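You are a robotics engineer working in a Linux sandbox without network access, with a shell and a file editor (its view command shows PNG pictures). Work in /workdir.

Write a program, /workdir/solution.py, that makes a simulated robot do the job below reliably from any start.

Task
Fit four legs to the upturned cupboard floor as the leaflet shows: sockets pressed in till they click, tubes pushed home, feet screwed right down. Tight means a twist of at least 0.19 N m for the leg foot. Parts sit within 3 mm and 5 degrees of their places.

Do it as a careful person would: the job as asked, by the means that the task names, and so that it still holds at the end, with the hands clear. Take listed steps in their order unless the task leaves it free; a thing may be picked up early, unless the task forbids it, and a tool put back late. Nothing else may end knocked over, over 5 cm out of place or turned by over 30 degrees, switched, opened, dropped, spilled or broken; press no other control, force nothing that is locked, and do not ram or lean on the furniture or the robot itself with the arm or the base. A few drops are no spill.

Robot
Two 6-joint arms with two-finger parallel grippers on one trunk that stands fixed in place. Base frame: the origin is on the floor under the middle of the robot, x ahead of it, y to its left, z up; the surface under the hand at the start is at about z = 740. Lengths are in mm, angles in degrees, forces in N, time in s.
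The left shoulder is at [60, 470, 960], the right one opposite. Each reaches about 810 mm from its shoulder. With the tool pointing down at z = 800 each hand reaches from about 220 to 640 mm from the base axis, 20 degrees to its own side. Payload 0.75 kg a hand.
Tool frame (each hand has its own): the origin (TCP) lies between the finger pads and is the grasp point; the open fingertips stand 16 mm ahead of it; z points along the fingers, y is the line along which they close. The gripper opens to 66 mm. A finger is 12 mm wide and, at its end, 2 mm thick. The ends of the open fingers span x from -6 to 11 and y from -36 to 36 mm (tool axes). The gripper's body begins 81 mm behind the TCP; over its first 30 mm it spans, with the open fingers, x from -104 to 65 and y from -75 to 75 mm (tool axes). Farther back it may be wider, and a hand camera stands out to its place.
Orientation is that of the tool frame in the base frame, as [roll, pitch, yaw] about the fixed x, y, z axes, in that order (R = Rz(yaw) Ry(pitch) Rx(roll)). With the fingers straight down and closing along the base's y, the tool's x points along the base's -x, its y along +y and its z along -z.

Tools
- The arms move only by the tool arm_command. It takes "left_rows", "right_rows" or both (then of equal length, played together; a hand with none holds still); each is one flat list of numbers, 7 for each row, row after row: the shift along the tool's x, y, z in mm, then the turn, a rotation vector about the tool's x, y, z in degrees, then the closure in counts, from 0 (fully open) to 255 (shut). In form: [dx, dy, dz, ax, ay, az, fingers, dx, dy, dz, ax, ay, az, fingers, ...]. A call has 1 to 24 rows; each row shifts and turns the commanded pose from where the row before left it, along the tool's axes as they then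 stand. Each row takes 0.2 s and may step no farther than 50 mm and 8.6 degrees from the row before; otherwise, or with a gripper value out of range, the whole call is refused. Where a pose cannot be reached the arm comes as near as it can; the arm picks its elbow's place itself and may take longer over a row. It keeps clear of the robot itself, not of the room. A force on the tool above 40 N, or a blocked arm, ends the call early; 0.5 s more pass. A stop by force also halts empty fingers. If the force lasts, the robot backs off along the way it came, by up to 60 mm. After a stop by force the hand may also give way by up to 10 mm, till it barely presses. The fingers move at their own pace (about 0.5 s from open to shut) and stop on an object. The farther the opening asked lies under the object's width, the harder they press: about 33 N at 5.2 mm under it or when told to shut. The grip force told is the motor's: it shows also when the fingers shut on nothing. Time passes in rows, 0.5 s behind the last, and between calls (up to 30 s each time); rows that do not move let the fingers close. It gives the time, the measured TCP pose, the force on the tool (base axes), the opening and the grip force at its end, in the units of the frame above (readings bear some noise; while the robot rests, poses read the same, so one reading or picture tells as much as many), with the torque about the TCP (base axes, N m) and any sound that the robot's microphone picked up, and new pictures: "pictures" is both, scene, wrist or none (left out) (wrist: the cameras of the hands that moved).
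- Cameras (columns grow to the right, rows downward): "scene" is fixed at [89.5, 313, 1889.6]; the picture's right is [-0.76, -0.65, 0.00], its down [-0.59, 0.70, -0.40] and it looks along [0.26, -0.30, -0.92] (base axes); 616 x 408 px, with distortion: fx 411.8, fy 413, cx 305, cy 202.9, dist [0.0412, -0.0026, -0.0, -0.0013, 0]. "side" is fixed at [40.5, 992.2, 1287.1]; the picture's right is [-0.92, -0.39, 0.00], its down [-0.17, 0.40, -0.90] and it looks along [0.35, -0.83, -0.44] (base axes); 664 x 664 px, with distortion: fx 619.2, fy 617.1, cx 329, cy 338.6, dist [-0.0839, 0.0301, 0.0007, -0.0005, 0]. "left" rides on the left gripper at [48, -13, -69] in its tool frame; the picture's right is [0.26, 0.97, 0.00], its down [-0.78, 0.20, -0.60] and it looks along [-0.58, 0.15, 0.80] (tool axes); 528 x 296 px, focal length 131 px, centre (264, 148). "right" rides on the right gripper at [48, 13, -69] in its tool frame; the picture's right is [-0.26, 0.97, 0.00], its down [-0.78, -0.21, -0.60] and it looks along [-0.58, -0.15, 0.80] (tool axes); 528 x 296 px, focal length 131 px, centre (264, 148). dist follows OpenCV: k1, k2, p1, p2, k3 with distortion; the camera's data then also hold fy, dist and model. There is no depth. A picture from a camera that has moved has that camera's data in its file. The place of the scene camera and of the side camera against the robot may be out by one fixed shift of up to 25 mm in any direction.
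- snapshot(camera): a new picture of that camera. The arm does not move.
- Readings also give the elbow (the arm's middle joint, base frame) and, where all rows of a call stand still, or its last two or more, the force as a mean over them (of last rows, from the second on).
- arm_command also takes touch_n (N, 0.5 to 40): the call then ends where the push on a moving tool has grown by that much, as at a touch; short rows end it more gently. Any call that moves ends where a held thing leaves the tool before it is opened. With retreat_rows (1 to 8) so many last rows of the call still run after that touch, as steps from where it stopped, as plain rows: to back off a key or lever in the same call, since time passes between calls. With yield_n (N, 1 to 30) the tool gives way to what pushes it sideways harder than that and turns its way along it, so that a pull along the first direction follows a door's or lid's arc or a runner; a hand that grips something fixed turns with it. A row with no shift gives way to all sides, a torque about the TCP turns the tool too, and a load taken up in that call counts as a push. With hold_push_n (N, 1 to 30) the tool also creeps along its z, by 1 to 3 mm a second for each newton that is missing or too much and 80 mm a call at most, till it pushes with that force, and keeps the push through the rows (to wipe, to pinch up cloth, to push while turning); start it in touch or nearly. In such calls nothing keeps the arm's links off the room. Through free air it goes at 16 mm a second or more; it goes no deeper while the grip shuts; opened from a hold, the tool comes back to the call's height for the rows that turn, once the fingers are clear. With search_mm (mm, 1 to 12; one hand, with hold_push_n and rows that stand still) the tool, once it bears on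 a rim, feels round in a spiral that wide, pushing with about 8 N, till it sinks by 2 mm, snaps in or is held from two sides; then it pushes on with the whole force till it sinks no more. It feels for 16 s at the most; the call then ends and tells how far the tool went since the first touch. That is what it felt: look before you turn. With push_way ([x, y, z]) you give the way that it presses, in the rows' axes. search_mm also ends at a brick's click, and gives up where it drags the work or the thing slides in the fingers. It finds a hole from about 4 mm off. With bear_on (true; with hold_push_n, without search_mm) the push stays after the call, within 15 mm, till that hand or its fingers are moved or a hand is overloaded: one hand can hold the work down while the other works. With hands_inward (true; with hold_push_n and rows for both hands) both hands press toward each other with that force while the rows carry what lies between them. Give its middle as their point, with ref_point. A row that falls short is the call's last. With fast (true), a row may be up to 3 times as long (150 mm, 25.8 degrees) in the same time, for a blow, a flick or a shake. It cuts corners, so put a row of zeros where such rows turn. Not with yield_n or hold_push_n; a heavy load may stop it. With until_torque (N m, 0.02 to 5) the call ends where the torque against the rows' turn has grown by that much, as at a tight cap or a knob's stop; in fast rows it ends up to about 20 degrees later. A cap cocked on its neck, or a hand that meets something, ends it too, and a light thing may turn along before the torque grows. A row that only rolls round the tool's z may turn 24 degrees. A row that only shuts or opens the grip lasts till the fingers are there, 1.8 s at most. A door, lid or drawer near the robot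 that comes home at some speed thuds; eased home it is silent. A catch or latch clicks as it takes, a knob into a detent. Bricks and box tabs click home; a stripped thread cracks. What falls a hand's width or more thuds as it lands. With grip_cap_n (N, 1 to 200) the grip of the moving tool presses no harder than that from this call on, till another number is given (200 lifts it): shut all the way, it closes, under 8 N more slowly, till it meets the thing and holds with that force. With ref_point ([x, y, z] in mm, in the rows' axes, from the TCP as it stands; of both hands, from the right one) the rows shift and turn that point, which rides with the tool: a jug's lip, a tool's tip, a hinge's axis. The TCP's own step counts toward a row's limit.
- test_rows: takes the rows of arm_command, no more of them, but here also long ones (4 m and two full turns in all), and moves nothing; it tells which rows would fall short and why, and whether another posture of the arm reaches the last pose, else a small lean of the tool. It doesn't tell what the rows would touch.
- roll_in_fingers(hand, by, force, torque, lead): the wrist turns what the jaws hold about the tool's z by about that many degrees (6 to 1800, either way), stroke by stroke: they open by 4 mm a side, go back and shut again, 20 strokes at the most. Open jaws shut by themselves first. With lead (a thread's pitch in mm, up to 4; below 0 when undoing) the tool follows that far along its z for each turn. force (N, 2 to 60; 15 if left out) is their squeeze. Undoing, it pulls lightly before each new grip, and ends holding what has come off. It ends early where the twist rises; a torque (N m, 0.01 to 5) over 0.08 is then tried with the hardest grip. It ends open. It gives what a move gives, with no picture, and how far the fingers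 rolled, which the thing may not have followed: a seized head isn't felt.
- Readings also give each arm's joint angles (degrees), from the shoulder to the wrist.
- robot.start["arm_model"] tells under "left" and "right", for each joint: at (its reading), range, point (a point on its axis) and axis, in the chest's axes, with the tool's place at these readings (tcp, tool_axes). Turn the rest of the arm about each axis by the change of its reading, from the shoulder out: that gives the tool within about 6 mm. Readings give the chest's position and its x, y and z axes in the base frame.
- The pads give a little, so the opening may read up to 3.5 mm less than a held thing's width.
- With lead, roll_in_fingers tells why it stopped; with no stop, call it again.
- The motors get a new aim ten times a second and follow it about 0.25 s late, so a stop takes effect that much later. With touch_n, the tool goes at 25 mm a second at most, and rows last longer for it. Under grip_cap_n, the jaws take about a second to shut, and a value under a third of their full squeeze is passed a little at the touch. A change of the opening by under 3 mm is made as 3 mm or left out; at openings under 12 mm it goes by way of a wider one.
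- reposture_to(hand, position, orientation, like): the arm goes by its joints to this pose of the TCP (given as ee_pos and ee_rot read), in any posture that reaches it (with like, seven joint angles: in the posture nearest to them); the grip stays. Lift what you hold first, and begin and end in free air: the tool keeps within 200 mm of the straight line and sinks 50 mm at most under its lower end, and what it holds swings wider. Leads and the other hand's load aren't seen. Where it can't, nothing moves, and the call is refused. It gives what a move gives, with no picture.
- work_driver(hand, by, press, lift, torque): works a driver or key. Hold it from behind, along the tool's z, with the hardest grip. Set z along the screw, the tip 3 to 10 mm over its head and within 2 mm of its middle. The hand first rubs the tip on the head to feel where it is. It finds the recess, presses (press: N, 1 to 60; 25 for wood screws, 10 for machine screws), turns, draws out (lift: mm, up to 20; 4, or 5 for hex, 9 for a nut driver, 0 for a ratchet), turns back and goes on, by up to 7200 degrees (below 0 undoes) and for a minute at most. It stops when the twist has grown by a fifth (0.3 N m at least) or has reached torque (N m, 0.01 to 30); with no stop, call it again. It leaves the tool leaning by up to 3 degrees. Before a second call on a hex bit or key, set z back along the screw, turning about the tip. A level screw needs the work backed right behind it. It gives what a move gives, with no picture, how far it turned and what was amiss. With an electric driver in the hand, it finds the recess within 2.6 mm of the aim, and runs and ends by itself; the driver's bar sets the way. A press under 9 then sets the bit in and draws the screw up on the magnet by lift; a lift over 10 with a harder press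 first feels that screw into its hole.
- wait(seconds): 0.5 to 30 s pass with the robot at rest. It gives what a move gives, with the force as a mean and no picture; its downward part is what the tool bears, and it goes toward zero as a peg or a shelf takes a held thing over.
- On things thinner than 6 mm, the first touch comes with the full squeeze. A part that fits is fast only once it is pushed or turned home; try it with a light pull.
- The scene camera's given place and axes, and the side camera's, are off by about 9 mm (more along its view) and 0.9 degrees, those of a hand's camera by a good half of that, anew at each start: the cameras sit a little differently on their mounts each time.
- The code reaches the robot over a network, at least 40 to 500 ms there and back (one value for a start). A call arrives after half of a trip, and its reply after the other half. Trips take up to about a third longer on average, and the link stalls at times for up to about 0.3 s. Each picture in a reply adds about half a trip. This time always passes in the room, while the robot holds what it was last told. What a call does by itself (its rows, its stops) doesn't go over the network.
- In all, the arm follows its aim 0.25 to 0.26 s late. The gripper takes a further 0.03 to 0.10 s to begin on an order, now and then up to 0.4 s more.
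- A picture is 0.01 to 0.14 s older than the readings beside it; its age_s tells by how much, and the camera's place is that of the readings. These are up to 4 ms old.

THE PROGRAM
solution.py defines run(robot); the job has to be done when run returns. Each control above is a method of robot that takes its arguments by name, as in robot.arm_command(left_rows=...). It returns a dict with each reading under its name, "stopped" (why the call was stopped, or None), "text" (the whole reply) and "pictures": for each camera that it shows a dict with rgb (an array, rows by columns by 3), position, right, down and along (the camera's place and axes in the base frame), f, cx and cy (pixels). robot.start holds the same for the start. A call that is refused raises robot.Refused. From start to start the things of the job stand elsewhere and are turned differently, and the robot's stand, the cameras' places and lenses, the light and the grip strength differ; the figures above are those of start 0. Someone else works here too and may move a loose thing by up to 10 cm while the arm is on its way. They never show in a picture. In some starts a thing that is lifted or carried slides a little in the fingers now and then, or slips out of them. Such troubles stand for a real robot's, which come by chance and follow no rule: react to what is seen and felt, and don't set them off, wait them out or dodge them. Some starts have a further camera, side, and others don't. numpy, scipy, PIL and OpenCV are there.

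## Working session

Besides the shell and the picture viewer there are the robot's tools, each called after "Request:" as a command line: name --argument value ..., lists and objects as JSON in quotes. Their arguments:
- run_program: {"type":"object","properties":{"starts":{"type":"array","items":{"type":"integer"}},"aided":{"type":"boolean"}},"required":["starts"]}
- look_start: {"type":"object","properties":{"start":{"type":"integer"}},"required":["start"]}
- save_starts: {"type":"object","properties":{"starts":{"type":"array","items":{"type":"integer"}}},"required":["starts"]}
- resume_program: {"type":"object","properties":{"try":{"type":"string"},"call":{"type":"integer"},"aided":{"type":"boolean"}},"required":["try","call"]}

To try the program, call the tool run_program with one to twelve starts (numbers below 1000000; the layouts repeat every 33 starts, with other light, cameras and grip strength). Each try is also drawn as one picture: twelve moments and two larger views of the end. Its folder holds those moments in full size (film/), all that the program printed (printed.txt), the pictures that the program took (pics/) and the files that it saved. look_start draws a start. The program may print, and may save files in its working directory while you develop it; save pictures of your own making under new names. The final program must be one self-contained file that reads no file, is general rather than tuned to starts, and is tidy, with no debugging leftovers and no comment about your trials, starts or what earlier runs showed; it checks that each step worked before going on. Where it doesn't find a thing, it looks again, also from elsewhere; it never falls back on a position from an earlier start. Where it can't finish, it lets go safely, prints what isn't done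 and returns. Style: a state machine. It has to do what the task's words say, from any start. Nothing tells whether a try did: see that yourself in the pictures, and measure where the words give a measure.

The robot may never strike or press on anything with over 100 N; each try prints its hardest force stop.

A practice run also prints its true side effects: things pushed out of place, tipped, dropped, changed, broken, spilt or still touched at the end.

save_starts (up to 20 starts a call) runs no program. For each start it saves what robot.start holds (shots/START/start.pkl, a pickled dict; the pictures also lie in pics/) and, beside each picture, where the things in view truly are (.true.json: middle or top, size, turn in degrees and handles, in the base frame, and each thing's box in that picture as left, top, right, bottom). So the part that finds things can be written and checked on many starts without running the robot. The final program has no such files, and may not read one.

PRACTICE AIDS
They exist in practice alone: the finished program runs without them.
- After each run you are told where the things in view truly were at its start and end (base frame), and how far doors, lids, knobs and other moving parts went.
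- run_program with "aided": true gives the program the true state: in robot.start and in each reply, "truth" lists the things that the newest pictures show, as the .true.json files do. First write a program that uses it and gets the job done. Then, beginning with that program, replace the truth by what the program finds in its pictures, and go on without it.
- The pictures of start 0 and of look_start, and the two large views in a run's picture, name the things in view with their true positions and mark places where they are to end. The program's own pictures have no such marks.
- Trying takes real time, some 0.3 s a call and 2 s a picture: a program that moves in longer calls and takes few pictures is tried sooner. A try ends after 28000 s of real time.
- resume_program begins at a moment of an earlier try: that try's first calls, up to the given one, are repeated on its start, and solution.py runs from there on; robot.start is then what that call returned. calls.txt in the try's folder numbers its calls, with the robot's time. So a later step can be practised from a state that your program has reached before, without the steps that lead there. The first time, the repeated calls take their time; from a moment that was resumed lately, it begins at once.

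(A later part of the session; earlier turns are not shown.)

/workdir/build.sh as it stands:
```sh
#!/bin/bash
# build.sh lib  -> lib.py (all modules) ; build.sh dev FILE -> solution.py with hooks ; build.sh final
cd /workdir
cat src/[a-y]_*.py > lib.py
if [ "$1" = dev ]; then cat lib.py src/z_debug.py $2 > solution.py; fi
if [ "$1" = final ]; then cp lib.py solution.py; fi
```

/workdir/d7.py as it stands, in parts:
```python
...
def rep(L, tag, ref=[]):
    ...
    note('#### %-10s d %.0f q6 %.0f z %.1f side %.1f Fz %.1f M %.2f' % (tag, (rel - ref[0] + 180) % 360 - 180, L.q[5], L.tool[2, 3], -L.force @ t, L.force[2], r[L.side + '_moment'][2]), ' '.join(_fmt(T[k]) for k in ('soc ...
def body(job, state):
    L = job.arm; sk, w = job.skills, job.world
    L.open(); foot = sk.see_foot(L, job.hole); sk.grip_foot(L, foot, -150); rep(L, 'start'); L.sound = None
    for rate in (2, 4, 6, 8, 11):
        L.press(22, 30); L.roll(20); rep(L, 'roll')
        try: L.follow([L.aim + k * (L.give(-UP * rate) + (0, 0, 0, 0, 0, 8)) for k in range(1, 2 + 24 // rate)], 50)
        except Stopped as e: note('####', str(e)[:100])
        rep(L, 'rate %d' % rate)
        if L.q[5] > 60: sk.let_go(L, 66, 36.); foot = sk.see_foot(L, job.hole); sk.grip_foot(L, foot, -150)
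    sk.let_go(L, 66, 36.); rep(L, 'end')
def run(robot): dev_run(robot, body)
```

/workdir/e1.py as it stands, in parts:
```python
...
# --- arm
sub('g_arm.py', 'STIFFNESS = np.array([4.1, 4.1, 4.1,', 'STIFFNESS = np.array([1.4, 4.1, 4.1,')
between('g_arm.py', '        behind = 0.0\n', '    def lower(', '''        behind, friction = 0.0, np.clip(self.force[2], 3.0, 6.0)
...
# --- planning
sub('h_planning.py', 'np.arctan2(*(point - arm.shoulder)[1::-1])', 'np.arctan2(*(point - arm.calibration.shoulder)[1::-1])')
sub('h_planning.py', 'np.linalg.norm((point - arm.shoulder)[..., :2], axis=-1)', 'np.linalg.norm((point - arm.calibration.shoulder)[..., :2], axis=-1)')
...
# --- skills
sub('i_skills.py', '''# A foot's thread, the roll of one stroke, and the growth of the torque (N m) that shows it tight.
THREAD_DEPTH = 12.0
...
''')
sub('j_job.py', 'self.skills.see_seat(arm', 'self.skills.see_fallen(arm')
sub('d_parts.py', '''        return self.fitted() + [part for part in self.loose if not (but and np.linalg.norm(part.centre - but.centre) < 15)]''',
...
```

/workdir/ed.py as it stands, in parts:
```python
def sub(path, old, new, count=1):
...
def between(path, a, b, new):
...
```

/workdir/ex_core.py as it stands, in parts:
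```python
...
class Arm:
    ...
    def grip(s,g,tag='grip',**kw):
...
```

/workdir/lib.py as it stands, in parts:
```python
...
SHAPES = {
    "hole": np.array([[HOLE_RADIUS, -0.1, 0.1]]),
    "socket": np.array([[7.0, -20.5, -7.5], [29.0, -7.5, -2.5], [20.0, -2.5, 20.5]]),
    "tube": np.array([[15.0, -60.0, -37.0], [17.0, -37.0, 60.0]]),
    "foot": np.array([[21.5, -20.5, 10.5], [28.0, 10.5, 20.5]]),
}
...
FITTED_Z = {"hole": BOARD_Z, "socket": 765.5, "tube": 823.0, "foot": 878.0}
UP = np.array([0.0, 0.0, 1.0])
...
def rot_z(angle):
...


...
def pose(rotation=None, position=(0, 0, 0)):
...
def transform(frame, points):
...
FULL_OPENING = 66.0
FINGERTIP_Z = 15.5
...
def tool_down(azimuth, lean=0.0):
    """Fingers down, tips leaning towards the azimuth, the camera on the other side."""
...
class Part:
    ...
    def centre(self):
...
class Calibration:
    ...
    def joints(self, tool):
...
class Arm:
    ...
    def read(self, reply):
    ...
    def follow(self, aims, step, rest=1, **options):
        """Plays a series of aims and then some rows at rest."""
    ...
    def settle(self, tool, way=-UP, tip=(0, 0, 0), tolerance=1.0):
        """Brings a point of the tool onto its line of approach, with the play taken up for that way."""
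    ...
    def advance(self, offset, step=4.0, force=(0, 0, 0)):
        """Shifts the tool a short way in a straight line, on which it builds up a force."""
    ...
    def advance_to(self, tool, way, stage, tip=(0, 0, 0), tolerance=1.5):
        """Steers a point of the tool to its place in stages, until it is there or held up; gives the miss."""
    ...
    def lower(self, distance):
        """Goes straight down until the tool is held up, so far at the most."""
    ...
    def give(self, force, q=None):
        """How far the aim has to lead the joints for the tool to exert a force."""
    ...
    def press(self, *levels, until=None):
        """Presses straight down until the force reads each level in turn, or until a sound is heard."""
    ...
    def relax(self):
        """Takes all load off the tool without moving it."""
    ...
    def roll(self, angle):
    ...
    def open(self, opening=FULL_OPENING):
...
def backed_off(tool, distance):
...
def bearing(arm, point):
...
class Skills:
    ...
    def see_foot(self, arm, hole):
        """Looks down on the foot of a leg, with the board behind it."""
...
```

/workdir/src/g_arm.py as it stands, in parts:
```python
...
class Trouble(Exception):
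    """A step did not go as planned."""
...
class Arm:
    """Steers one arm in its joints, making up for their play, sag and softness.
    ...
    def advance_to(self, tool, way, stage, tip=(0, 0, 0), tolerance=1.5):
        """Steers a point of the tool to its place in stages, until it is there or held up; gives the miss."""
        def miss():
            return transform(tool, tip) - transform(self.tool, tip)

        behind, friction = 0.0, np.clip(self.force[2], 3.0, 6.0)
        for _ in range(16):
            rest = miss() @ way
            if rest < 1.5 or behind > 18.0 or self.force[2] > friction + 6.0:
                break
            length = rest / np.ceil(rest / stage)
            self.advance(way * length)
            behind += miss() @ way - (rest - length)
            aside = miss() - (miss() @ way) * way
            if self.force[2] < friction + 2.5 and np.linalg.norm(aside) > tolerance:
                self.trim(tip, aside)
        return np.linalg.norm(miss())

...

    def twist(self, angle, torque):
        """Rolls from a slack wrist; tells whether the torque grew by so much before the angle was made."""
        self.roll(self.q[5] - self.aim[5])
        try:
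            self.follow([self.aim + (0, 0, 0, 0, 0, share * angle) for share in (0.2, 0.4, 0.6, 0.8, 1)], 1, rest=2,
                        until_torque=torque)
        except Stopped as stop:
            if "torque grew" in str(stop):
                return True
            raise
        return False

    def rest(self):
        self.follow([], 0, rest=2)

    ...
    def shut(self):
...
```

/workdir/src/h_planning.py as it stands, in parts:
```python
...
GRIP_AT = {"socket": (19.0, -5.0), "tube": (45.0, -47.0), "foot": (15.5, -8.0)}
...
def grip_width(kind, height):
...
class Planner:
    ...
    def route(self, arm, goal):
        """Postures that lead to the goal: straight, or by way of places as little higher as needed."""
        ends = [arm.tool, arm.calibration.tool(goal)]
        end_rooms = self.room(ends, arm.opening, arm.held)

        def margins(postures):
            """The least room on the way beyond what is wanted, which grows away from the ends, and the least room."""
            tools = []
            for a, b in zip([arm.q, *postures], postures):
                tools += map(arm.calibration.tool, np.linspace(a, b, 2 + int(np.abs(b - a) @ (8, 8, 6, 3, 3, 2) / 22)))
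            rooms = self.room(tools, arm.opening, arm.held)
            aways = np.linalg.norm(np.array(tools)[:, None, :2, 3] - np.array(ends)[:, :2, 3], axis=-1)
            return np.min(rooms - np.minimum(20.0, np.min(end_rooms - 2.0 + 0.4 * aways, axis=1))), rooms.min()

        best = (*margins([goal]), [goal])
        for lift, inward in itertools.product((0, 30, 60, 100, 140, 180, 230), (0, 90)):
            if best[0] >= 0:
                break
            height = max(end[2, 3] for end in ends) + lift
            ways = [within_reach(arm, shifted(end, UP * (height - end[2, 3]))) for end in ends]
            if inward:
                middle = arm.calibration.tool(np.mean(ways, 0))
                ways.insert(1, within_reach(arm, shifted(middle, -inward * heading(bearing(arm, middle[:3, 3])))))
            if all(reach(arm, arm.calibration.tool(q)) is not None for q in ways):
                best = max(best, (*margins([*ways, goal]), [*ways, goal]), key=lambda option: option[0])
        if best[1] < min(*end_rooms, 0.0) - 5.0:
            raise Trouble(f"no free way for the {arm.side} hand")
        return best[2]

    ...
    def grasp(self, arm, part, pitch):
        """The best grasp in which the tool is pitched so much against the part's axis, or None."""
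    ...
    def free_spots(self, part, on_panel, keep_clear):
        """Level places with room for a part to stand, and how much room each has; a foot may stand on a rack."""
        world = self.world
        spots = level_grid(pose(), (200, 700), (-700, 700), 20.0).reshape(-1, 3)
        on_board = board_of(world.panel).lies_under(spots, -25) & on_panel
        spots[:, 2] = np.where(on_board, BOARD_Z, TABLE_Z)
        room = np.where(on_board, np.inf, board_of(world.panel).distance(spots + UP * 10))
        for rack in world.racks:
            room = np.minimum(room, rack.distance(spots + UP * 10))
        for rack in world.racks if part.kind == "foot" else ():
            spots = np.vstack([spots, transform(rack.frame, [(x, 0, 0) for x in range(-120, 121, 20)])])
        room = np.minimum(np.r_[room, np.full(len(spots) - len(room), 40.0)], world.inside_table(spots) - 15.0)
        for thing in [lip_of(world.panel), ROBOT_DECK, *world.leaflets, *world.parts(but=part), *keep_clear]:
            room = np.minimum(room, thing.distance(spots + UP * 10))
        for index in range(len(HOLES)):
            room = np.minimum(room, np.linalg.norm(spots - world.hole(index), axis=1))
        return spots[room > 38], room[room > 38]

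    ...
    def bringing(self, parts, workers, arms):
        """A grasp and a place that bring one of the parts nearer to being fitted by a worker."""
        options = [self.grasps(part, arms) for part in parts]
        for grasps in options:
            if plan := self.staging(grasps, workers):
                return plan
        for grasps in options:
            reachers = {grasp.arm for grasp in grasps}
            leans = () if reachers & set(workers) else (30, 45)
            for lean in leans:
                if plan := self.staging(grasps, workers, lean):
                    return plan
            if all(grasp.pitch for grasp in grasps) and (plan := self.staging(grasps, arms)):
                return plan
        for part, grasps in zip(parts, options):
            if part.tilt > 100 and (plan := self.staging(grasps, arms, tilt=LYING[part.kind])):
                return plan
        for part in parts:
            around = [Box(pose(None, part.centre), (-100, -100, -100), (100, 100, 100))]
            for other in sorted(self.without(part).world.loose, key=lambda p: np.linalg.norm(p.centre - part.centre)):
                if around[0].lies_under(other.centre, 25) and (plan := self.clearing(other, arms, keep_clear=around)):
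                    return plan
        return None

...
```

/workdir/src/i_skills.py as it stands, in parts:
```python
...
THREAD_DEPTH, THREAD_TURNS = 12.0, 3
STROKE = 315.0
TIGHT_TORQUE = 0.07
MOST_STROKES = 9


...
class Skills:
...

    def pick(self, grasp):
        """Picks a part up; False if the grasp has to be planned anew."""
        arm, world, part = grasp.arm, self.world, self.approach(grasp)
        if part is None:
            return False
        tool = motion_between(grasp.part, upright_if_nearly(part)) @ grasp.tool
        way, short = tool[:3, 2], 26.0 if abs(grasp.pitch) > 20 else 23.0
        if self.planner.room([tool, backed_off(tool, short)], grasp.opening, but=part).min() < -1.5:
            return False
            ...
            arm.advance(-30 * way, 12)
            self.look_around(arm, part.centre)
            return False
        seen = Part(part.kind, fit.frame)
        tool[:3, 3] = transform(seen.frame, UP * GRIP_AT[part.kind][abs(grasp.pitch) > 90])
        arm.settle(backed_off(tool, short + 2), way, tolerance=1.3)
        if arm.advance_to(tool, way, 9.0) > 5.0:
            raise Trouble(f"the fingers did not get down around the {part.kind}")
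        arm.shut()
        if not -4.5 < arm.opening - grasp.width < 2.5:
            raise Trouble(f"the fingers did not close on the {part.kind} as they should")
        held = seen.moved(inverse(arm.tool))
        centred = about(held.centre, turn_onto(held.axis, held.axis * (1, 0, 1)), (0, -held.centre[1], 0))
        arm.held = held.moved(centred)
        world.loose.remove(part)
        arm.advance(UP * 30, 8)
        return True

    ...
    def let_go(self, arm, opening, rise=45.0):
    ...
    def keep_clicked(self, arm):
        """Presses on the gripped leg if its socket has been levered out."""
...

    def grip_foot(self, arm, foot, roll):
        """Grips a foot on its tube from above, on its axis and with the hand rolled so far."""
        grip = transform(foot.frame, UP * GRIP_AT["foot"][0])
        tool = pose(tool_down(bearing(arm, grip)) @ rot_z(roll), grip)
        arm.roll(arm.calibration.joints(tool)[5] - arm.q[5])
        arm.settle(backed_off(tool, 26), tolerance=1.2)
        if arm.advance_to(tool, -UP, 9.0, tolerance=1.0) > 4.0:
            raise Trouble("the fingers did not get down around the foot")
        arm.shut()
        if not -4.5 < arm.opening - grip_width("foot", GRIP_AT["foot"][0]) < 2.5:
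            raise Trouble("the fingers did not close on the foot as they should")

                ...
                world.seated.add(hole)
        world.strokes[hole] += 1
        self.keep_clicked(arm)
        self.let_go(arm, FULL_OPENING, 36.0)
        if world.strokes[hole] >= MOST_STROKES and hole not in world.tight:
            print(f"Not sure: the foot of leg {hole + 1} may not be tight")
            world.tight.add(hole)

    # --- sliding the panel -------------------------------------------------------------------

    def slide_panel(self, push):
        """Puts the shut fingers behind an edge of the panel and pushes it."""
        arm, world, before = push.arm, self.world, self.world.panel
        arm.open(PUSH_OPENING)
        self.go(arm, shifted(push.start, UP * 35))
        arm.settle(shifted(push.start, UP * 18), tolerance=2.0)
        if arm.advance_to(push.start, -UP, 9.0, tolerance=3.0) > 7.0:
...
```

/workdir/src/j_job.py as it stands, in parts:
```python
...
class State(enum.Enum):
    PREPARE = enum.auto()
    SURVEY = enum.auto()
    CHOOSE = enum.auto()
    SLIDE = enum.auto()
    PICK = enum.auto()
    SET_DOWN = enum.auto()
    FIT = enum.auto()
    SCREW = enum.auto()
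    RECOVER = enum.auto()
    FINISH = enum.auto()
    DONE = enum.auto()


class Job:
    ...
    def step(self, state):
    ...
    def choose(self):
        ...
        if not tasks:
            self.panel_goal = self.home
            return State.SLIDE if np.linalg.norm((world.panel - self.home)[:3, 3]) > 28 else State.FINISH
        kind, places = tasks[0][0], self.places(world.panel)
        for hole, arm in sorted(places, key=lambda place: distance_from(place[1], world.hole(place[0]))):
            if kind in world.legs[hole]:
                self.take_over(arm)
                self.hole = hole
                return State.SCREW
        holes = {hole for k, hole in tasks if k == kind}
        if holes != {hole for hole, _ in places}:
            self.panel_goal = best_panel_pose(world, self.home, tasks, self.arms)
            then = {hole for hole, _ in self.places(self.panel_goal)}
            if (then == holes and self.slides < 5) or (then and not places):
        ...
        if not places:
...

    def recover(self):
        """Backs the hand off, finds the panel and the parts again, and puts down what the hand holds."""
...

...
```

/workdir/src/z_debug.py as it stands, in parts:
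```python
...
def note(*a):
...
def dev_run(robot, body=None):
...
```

Request:
resume_program --try "033_start0" --call 947 --aided true

```text
start 0: the program ran to its end; ended at 1810 s after 75 calls; force stops 5, the hardest at 44 N; side effects: none; picture: runs/036_start0/film.png
truly, at the start (base frame, mm): leg tube middle [370.0, -288.0, 800.0], turned -32.0 degrees; leg tube middle [438.0, -185.0, 800.0], turned 93.0 degrees; leg tube middle [513.0, -230.0, 800.0], turned -90.0 degrees; leg tube middle [687.0, -216.0, 800.0], turned 116.0 degrees; leg socket middle [337.0, 345.0, 763.0], turned -90.0 degrees; leg foot middle [551.0, 469.0, 760.0], turned -7.0 degrees; leg socket middle [425.0, 345.0, 763.0], turned -90.0 degrees; leg foot middle [520.0, 565.0, 760.0], turned -49.0 degrees; leg socket middle [513.0, 345.0, 763.0], turned -90.0 degrees; leg foot middle [315.0, -378.0, 760.0], turned 99.0 degrees; leg socket middle [758.0, 349.0, 760.0], turned 98.0 degrees; leg foot middle [531.0, -339.0, 760.0], turned -80.0 degrees; cupboard floor panel middle [460.0, 59.0, 758.0], turned -90.0 degrees
truly, at the end (base frame, mm): leg tube middle [286.0, -75.0, 823.0], turned -2.0 degrees; leg tube middle [456.0, -75.0, 823.0], turned 11.0 degrees; leg tube middle [457.0, 215.0, 823.0], turned 174.0 degrees; leg tube middle [286.0, 215.0, 823.0], turned 157.0 degrees; leg socket middle [287.0, 215.0, 766.0], turned -141.0 degrees; leg foot middle [636.0, 469.0, 760.0], turned -6.0 degrees; leg socket middle [457.0, 215.0, 765.0], turned 148.0 degrees; leg foot middle [457.0, 215.0, 878.0], turned 125.0 degrees; leg socket middle [456.0, -75.0, 765.0], turned -61.0 degrees; leg foot middle [315.0, -378.0, 760.0], turned 99.0 degrees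; leg socket middle [286.0, -75.0, 765.0], turned 147.0 degrees; leg foot middle [456.0, -75.0, 878.0], turned -134.0 degrees; cupboard floor panel middle [371.0, 59.0, 758.0], turned -90.0 degrees; leaflet middle [800.0, 78.0, 873.0], turned -82.0 degrees
end t1809 calls 1022 legs [2, 2, 3, 3]
```

```bash
cd /workdir; grep "####\|Trace\|Stopped" runs/036_start0/log.txt | cut -c6-190; grep -m1 stopped runs/036_start0/log.txt
```

```text
start      d 24 q6 -152 z 892.7 side 0.4 Fz 4.0 M 0.03 sock(457,215,765.5 t0 y150) tube(457,215,823.0 t0 y20) pane(371,59,758.0 t0 y-90) snap
roll       d 19 q6 -132 z 891.9 side 0.2 Fz 29.3 M 0.06 sock(457,215,765.5 t0 y150) tube(457,215,822.5 t0 y6) pane(371,59,758.0 t0 y-90) 
stopped in row 8 (left hand): the force on the tool passed its limit at 40 N (the readings are from 
rate 2     d 14 q6 -84 z 892.6 side -0.3 Fz 2.5 M -0.11 sock(457,215,765.5 t0 y149) tube(457,215,823.0 t0 y-37) pane(371,59,758.0 t0 y-90) 
roll       d 15 q6 -65 z 891.8 side 0.2 Fz 29.2 M 0.07 sock(457,215,765.5 t0 y149) tube(457,215,822.5 t0 y-57) pane(371,59,758.0 t0 y-90) 
stopped in row 6 (left hand): the force on the tool passed its limit at 40 N (the readings are from 
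rate 4     d 15 q6 -33 z 892.0 side -0.5 Fz 2.4 M -0.10 sock(457,215,765.5 t0 y149) tube(457,215,823.0 t0 y-89) pane(371,59,758.0 t0 y-90) 
roll       d 15 q6 -14 z 891.4 side 0.5 Fz 29.9 M 0.05 sock(457,215,765.5 t0 y149) tube(456,215,822.5 t0 y-108) pane(371,59,758.0 t0 y-90) 
stopped in row 4 (left hand): the force on the tool passed its limit at 41 N (the readings are from 
rate 6     d 14 q6 3 z 892.0 side -0.1 Fz 2.3 M -0.12 sock(457,215,765.5 t0 y149) tube(457,215,823.0 t0 y-124) pane(371,59,758.0 t0 y-90) 
roll       d 13 q6 22 z 891.0 side 0.3 Fz 27.2 M 0.03 sock(457,215,765.5 t0 y149) tube(456,216,822.5 t1 y-143) pane(371,59,758.0 t0 y-90) 
stopped in row 4 (left hand): the force on the tool passed its limit at 42 N (the readings are from 
rate 8     d 13 q6 39 z 891.7 side -0.5 Fz 2.6 M -0.09 sock(457,215,765.5 t0 y149) tube(457,216,823.0 t1 y-159) pane(371,59,758.0 t0 y-90) 
roll       d 13 q6 58 z 890.7 side 0.3 Fz 29.0 M 0.09 sock(457,215,765.5 t0 y149) tube(456,216,822.5 t1 y-178) pane(371,59,758.0 t0 y-90) 
stopped in row 3 (left hand): the force on the tool passed its limit at 44 N (the readings are from 
rate 11    d 12 q6 70 z 885.1 side -0.1 Fz -3.6 M -0.08 sock(457,215,765.5 t0 y148) tube(456,216,825.0 t2 y173) pane(371,59,758.0 t0 y-90) 
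end        d 12 q6 -152 z 927.1 side 0.3 Fz -4.7 M 0.03 sock(457,215,765.5 t0 y148) tube(457,215,823.0 t0 y174) pane(371,59,758.0 t0 y-90) 
 969 1727.9 l body<dev_run               P  462.4  220.3 892.5 z   0.1  -0.1 q6  -84 F   2.2  -0.4   2.7 M -0.14 e [-0.0  5.5  3.4  0.1  0.2 56.3] g 53.8  stopped in row 8 (left hand): the force on the tool passed its limit at 40 N (the readings are from after the stop); the commanded pose is now the measured one
```

```bash
cd /workdir; python3 - <<'E'
s=open('d6.py').read()
s=s[:s.index('def body')]+'''def body(job, state):
    L = job.arm; sk, w = job.skills, job.world
    L.open(); foot = sk.see_foot(L, job.hole); L.sound = None
    top = transform(foot.frame, UP * (20.5 + FINGERTIP_Z)); tool = pose(tool_down(bearing(L, top)) @ rot_z(-155), top)
    L.roll(L.calibration.joints(tool)[5] - L.q[5]); L.open(40.0)
    L.settle(backed_off(tool, 9), tolerance=1.0); L.advance_to(backed_off(tool, 1.5), -UP, 4.0, tolerance=0.8); rep(L, 'start'); L.lower(8.0); rep(L, 'down')
    L.press(22, 30); L.roll(20); rep(L, 'roll')
    L.press(34); L.roll(40); rep(L, 'roll')
    for rate in (1.5, 4, 12, 24):
        try: L.follow([L.aim + k * (L.give(-UP * rate) + (0, 0, 0, 0, 0, 8)) + (0, 0, 0, 0, 0, 0) for k in range(1, 2 + int(24 // rate))], 50)
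        except Stopped as e: note('####', str(e)[:100])
        rep(L, 'rate %d' % rate)
        L.press(22, 30); L.roll(15)
    L.relax(); L.advance(UP * 25, 8); rep(L, 'end')
def run(robot): dev_run(robot, body)
'''
open('d7.py','w').write(s)
E
./build.sh dev d7.py
```

```text
(no output)
```

Request:
resume_program --try "033_start0" --call 947 --aided true

```text
start 0: the program ran to its end; ended at 1781 s after 58 calls; force stops 4, the hardest at 46 N; side effects: none; picture: runs/037_start0/film.png
truly, at the start (base frame, mm): leg tube middle [370.0, -288.0, 800.0], turned -32.0 degrees; leg tube middle [438.0, -185.0, 800.0], turned 93.0 degrees; leg tube middle [513.0, -230.0, 800.0], turned -90.0 degrees; leg tube middle [687.0, -216.0, 800.0], turned 116.0 degrees; leg socket middle [337.0, 345.0, 763.0], turned -90.0 degrees; leg foot middle [551.0, 469.0, 760.0], turned -7.0 degrees; leg socket middle [425.0, 345.0, 763.0], turned -90.0 degrees; leg foot middle [520.0, 565.0, 760.0], turned -49.0 degrees; leg socket middle [513.0, 345.0, 763.0], turned -90.0 degrees; leg foot middle [315.0, -378.0, 760.0], turned 99.0 degrees; leg socket middle [758.0, 349.0, 760.0], turned 98.0 degrees; leg foot middle [531.0, -339.0, 760.0], turned -80.0 degrees; cupboard floor panel middle [460.0, 59.0, 758.0], turned -90.0 degrees
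truly, at the end (base frame, mm): leg tube middle [286.0, -75.0, 823.0], turned -2.0 degrees; leg tube middle [456.0, -75.0, 823.0], turned 11.0 degrees; leg tube middle [457.0, 215.0, 823.0], turned -134.0 degrees; leg tube middle [286.0, 215.0, 823.0], turned 157.0 degrees; leg socket middle [287.0, 215.0, 766.0], turned -141.0 degrees; leg foot middle [636.0, 469.0, 760.0], turned -6.0 degrees; leg socket middle [457.0, 215.0, 765.0], turned 148.0 degrees; leg foot middle [457.0, 215.0, 878.0], turned 174.0 degrees; leg socket middle [456.0, -75.0, 765.0], turned -61.0 degrees; leg foot middle [315.0, -378.0, 760.0], turned 99.0 degrees; leg socket middle [286.0, -75.0, 765.0], turned 147.0 degrees; leg foot middle [456.0, -75.0, 878.0], turned -134.0 degrees; cupboard floor panel middle [371.0, 59.0, 758.0], turned -90.0 degrees; leaflet middle [800.0, 78.0, 873.0], turned -82.0 degrees
end t1780 calls 1005 legs [2, 2, 3, 3]
```

```bash
cd /workdir; grep "####\|Trace\|Stopped" runs/037_start0/log.txt | cut -c6-150
```

```text
start      d 24 q6 -157 z 914.8 side 0.7 Fz 6.4 M 0.04 sock(457,215,765.5 t0 y150) tube(457,215,823.0 t0 y20) pane(371,59,758.0 t0 y-90) 
down       d 24 q6 -157 z 914.3 side 1.5 Fz 14.8 M 0.06 sock(457,215,765.5 t0 y150) tube(458,213,823.0 t2 y20) pane(371,59,758.0 t0 y-90) 
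roll       d 15 q6 -137 z 913.9 side 1.3 Fz 32.5 M 0.06 sock(457,215,765.5 t0 y150) tube(457,213,823.0 t2 y9) pane(371,59,758.0 t0 y-90) 
roll       d 14 q6 -97 z 913.9 side 2.2 Fz 33.9 M 0.12 sock(457,215,765.5 t0 y149) tube(457,215,822.5 t1 y-16) pane(371,59,758.0 t0 y-90) 
stopped in row 7 (left hand): the force on the tool passed its limit at 45 N (the readings are from 
rate 1     d 9 q6 -58 z 914.8 side -0.1 Fz 4.7 M -0.11 sock(457,215,765.5 t0 y149) tube(458,215,823.0 t0 y-45) pane(371,59,758.0 t0 y-90) 
stopped in row 4 (left hand): the force on the tool passed its limit at 44 N (the readings are from 
rate 4     d 9 q6 -24 z 914.6 side -0.4 Fz 3.2 M -0.09 sock(457,215,765.5 t0 y149) tube(458,214,823.0 t1 y-79) pane(371,59,758.0 t0 y-90) 
stopped in row 3 (left hand): the force on the tool passed its limit at 46 N (the readings are from 
rate 12    d 9 q6 -1 z 914.7 side -0.4 Fz 2.9 M -0.07 sock(457,215,765.5 t0 y148) tube(457,214,823.0 t0 y-102) pane(371,59,758.0 t0 y-90) 
stopped in row 3 (left hand): the force on the tool passed its limit at 45 N (the readings are from 
rate 24    d 10 q6 17 z 914.4 side -0.1 Fz 2.9 M -0.11 sock(457,215,765.5 t0 y148) tube(457,214,823.0 t0 y-121) pane(371,59,758.0 t0 y-90) 
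end        d 9 q6 31 z 943.5 side -0.1 Fz -4.7 M -0.09 sock(457,215,765.5 t0 y148) tube(457,215,823.0 t0 y-134) pane(371,59,758.0 t0 y-90) 
```

```bash
cd /workdir; cat ed.py; cat > e2.py <<'E'
from ed import *
between('g_arm.py', '    def twist(self', '    def rest(self', '''    def twist(self, **options):
        """Rolls on while the press grows until the robot ends the move; tells whether the torque ended it."""
        row = self.give(-UP * 2.5) + (0, 0, 0, 0, 0, 7)
        try:
            self.follow([self.aim + count * row for count in range(1, 13)], 50, **options)
        except Stopped as stop:
            return "torque grew" in str(stop)
        return False

''')
sub('g_arm.py', '''        behind, friction = 0.0, np.clip(self.force[2], 3.0, 6.0)
        for _ in range(16):
            rest = miss() @ way
            if rest < 1.5 or behind > 18.0 or self.force[2] > friction + 6.0:
                break
            length = rest / np.ceil(rest / stage)
            self.advance(way * length)
            behind += miss() @ way - (rest - length)
''', '''        due, friction = miss() @ way, np.clip(self.force[2], 3.0, 6.0)
        for _ in range(16):
            rest = miss() @ way
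            if rest < 1.5 or rest - due > 18.0 or self.force[2] > friction + 6.0:
                break
            length = rest / np.ceil(rest / stage)
            self.advance(way * length)
            due -= length
''')
between('i_skills.py', '    def grip_foot(self', '    # --- sliding the panel', '''    def over_foot(self, arm, foot, height):
        """Rolls the hand back for a stroke; gives the tool pose on the foot's axis at a height from its middle."""
        place = transform(foot.frame, UP * height)
        tool = pose(tool_down(bearing(arm, place)) @ rot_z(-STROKE / 2), place)
        arm.roll(arm.calibration.joints(tool)[5] - arm.q[5])
        return tool

    def screw(self, arm, hole):
        """Turns a foot one stroke down its thread, pressing on it, since the tube is loose in its socket."""
        world = self.world
        tool = self.over_foot(arm, self.see_foot(arm, hole), GRIP_AT["foot"][0])
        arm.settle(backed_off(tool, 26), tolerance=1.2)
        if arm.advance_to(tool, -UP, 9.0, tolerance=1.0) > 4.0:
            raise Trouble("the fingers did not get down around the foot")
        self.grip(arm, "foot", grip_width("foot", GRIP_AT["foot"][0]))
        arm.press(18)
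        before = arm.tool[2, 3]
        arm.roll(STROKE)
        world.strokes[hole] += 1
        if before - arm.tool[2, 3] < 2.3 and world.strokes[hole] * STROKE > THREAD_TURNS * 360:
            world.seated.add(hole)
        self.keep_clicked(arm)
        self.let_go(arm, FULL_OPENING, 36.0)

    def tighten(self, arm, hole):
        """Twists a foot that is down by the fingertips on its top, which can press harder than a grip holds."""
        world, foot = self.world, self.see_foot(arm, hole)
        world.seated.remove(hole)
        if foot.centre[2] > FITTED_Z["foot"] + THREAD_DEPTH / 2:
            return
        tool = self.over_foot(arm, foot, SHAPES["foot"][-1, 2] + FINGERTIP_Z)
        arm.open(TWIST_OPENING)
        arm.settle(backed_off(tool, 11), tolerance=1.0)
        arm.advance_to(backed_off(tool, 3), -UP, 4.0, tolerance=0.8)
        arm.lower(12.0)
        for _ in range(2):
            arm.press(20, 30)
            arm.roll(20)
            arm.twist()
        arm.press(15)
        if arm.twist(until_torque=TIGHT_TORQUE):
            world.tight.add(hole)
        self.let_go(arm, TWIST_OPENING, 20.0)

''')
sub('i_skills.py', '''        arm.shut()
        if not -4.5 < arm.opening - grasp.width < 2.5:
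            raise Trouble(f"the fingers did not close on the {part.kind} as they should")
''', '''        self.grip(arm, part.kind, grasp.width)
''')
sub('i_skills.py', '''    def pick(self, grasp):''', '''    def grip(self, arm, kind, width):
        arm.shut()
        if not -6.0 < arm.opening - width < 2.5:
            raise Trouble(f"the fingers did not close on the {kind} as they should")

    def pick(self, grasp):''')
sub('i_skills.py', '''        world = self.world
        for turn in (0, 60, -60):''', '''        world = self.world
        arm.open()
        for turn in (0, 60, -60):''')
sub('i_skills.py', "MOST_STROKES = 9\n", "TWIST_OPENING = 41.0\nMOST_STROKES = 7\n")
sub('j_job.py', "                return State.SCREW\n", "                return State.TIGHTEN if hole in world.seated else State.SCREW\n")
sub('j_job.py', "    SCREW = enum.auto()\n", "    SCREW = enum.auto()\n    TIGHTEN = enum.auto()\n")
sub('j_job.py', '''    def recover(self):''', '''    def tighten(self):
        self.skills.tighten(self.arm, self.hole)
        if self.hole not in self.world.tight and self.world.strokes[self.hole] >= MOST_STROKES:
            print(f"Not sure: the foot of leg {self.hole + 1} may not be tight")
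            self.world.tight.add(self.hole)
        return State.CHOOSE

    def recover(self):''')
sub('h_planning.py', "if best[1] < min(*end_rooms, 0.0) - 5.0:", "if best[1] < min(end_rooms[0], 0.0) - 5.0:")
sub('h_planning.py', "if part.tilt > 100 and (plan", "if part.tilt > 60 and (plan")
E
python3 e2.py; cat > d8.py <<'E'
import sys
exec(open('/workdir/d6.py').read().split('def body')[0].split('\n', 1)[1])
RESUME = ('033_start0', 947, 'SCREW')
_tw = Arm.twist
def tw(L, **o):
    if not o: r = _tw(L); rep(L, 'ramp'); return r
    for T in (0.06, 0.09, 0.12, 0.15, 0.18, 0.22):
        if L.q[5] > 70: L.relax(); L.advance(UP * 12, 6); L.roll(-200); L.lower(20)
        L.press(15); q = L.q[5]; r = _tw(L, until_torque=T); rep(L, 'T%.2f %s %d' % (T, r, L.q[5] - q))
    return r
Arm.twist = tw
def body(job, state):
    job.step(State.TIGHTEN)
def run(robot): dev_run(robot, body)
E
./build.sh dev d8.py
```

```text
def sub(path, old, new, count=1):
    path='/workdir/src/'+path; s=open(path).read(); assert old in s, (path, old[:60]); open(path,'w').write(s.replace(old,new,count))
def between(path, a, b, new):
    path='/workdir/src/'+path; s=open(path).read(); i=s.index(a); j=s.index(b,i+1) if b else len(s); open(path,'w').write(s[:i]+new+s[j:])
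```

Request:
resume_program --try "033_start0" --call 947 --aided true

```text
start 0: the program ran to its end; ended at 1804 s after 62 calls; force stops 4, the hardest at 40 N; side effects: none; picture: runs/038_start0/film.png
truly, at the start (base frame, mm): leg tube middle [370.0, -288.0, 800.0], turned -32.0 degrees; leg tube middle [438.0, -185.0, 800.0], turned 93.0 degrees; leg tube middle [513.0, -230.0, 800.0], turned -90.0 degrees; leg tube middle [687.0, -216.0, 800.0], turned 116.0 degrees; leg socket middle [337.0, 345.0, 763.0], turned -90.0 degrees; leg foot middle [551.0, 469.0, 760.0], turned -7.0 degrees; leg socket middle [425.0, 345.0, 763.0], turned -90.0 degrees; leg foot middle [520.0, 565.0, 760.0], turned -49.0 degrees; leg socket middle [513.0, 345.0, 763.0], turned -90.0 degrees; leg foot middle [315.0, -378.0, 760.0], turned 99.0 degrees; leg socket middle [758.0, 349.0, 760.0], turned 98.0 degrees; leg foot middle [531.0, -339.0, 760.0], turned -80.0 degrees; cupboard floor panel middle [460.0, 59.0, 758.0], turned -90.0 degrees
truly, at the end (base frame, mm): leg tube middle [286.0, -75.0, 823.0], turned -2.0 degrees; leg tube middle [456.0, -75.0, 823.0], turned 11.0 degrees; leg tube middle [457.0, 215.0, 823.0], turned -43.0 degrees; leg tube middle [286.0, 215.0, 823.0], turned 157.0 degrees; leg socket middle [287.0, 215.0, 766.0], turned -141.0 degrees; leg foot middle [636.0, 469.0, 760.0], turned -6.0 degrees; leg socket middle [457.0, 215.0, 765.0], turned 146.0 degrees; leg foot middle [457.0, 215.0, 878.0], turned -92.0 degrees; leg socket middle [456.0, -75.0, 765.0], turned -61.0 degrees; leg foot middle [315.0, -378.0, 760.0], turned 99.0 degrees; leg socket middle [286.0, -75.0, 765.0], turned 147.0 degrees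; leg foot middle [456.0, -75.0, 878.0], turned -134.0 degrees; cupboard floor panel middle [371.0, 59.0, 758.0], turned -90.0 degrees; leaflet middle [800.0, 78.0, 873.0], turned -82.0 degrees
end t1803 calls 1009 legs [2, 2, 3, 3]
```

```bash
cd /workdir; grep "####\|Trace\|Stopped\|TROUB" runs/038_start0/log.txt | cut -c6-130; grep -o "stopped in row.\{70\}" runs/038_start0/log.txt | cut -c12-20,33-
```

```text
ramp       d 24 q6 -105 z 914.6 side -0.4 Fz 4.1 M -0.13 sock(457,215,765.5 t0 y149) tube(457,214,822.5 t1 y-26) pane(371,59,
ramp       d 23 q6 -51 z 914.6 side -0.6 Fz 4.2 M -0.09 sock(457,215,765.5 t0 y149) tube(457,214,823.0 t0 y-81) pane(371,59,7
T0.06 True 29 d 23 q6 -21 z 914.5 side -0.3 Fz 2.9 M -0.08 sock(457,215,765.5 t0 y149) tube(457,215,823.0 t0 y-110) pane(371,
T0.09 True 31 d 23 q6 10 z 915.0 side -0.3 Fz 2.2 M -0.09 sock(457,215,765.5 t0 y149) tube(456,215,823.0 t1 y-141) pane(371,5
T0.12 True 39 d 24 q6 49 z 914.8 side -0.4 Fz 2.9 M -0.14 sock(457,215,765.5 t0 y148) tube(457,216,823.0 t1 y179) pane(371,59
T0.15 True 77 d 23 q6 126 z 914.7 side -0.3 Fz 3.4 M -0.05 sock(457,215,765.5 t0 y148) tube(457,216,822.5 t1 y103) pane(371,5
T0.18 False 70 d 23 q6 -4 z 914.8 side -0.2 Fz 2.9 M -0.06 sock(457,215,765.5 t0 y147) tube(457,216,823.0 t1 y33) pane(371,59
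T0.22 False 76 d 22 q6 73 z 914.7 side -0.0 Fz 3.6 M -0.10 sock(457,215,765.5 t0 y146) tube(456,215,823.0 t1 y-43) pane(371,5
row 7 (lee force on the tool passed its limit at 40 N (the re
row 7 (lee force on the tool passed its limit at 40 N (the re
row 5 (lee torque grew by the amount asked; the commanded pos
row 6 (lee torque grew by the amount asked; the commanded pos
row 7 (lee torque grew by the amount asked; the commanded pos
row 12 (lhe torque grew by the amount asked; the commanded po
row 11 (lhe force on the tool passed its limit at 40 N (the r
row 12 (lhe force on the tool passed its limit at 40 N (the r
```

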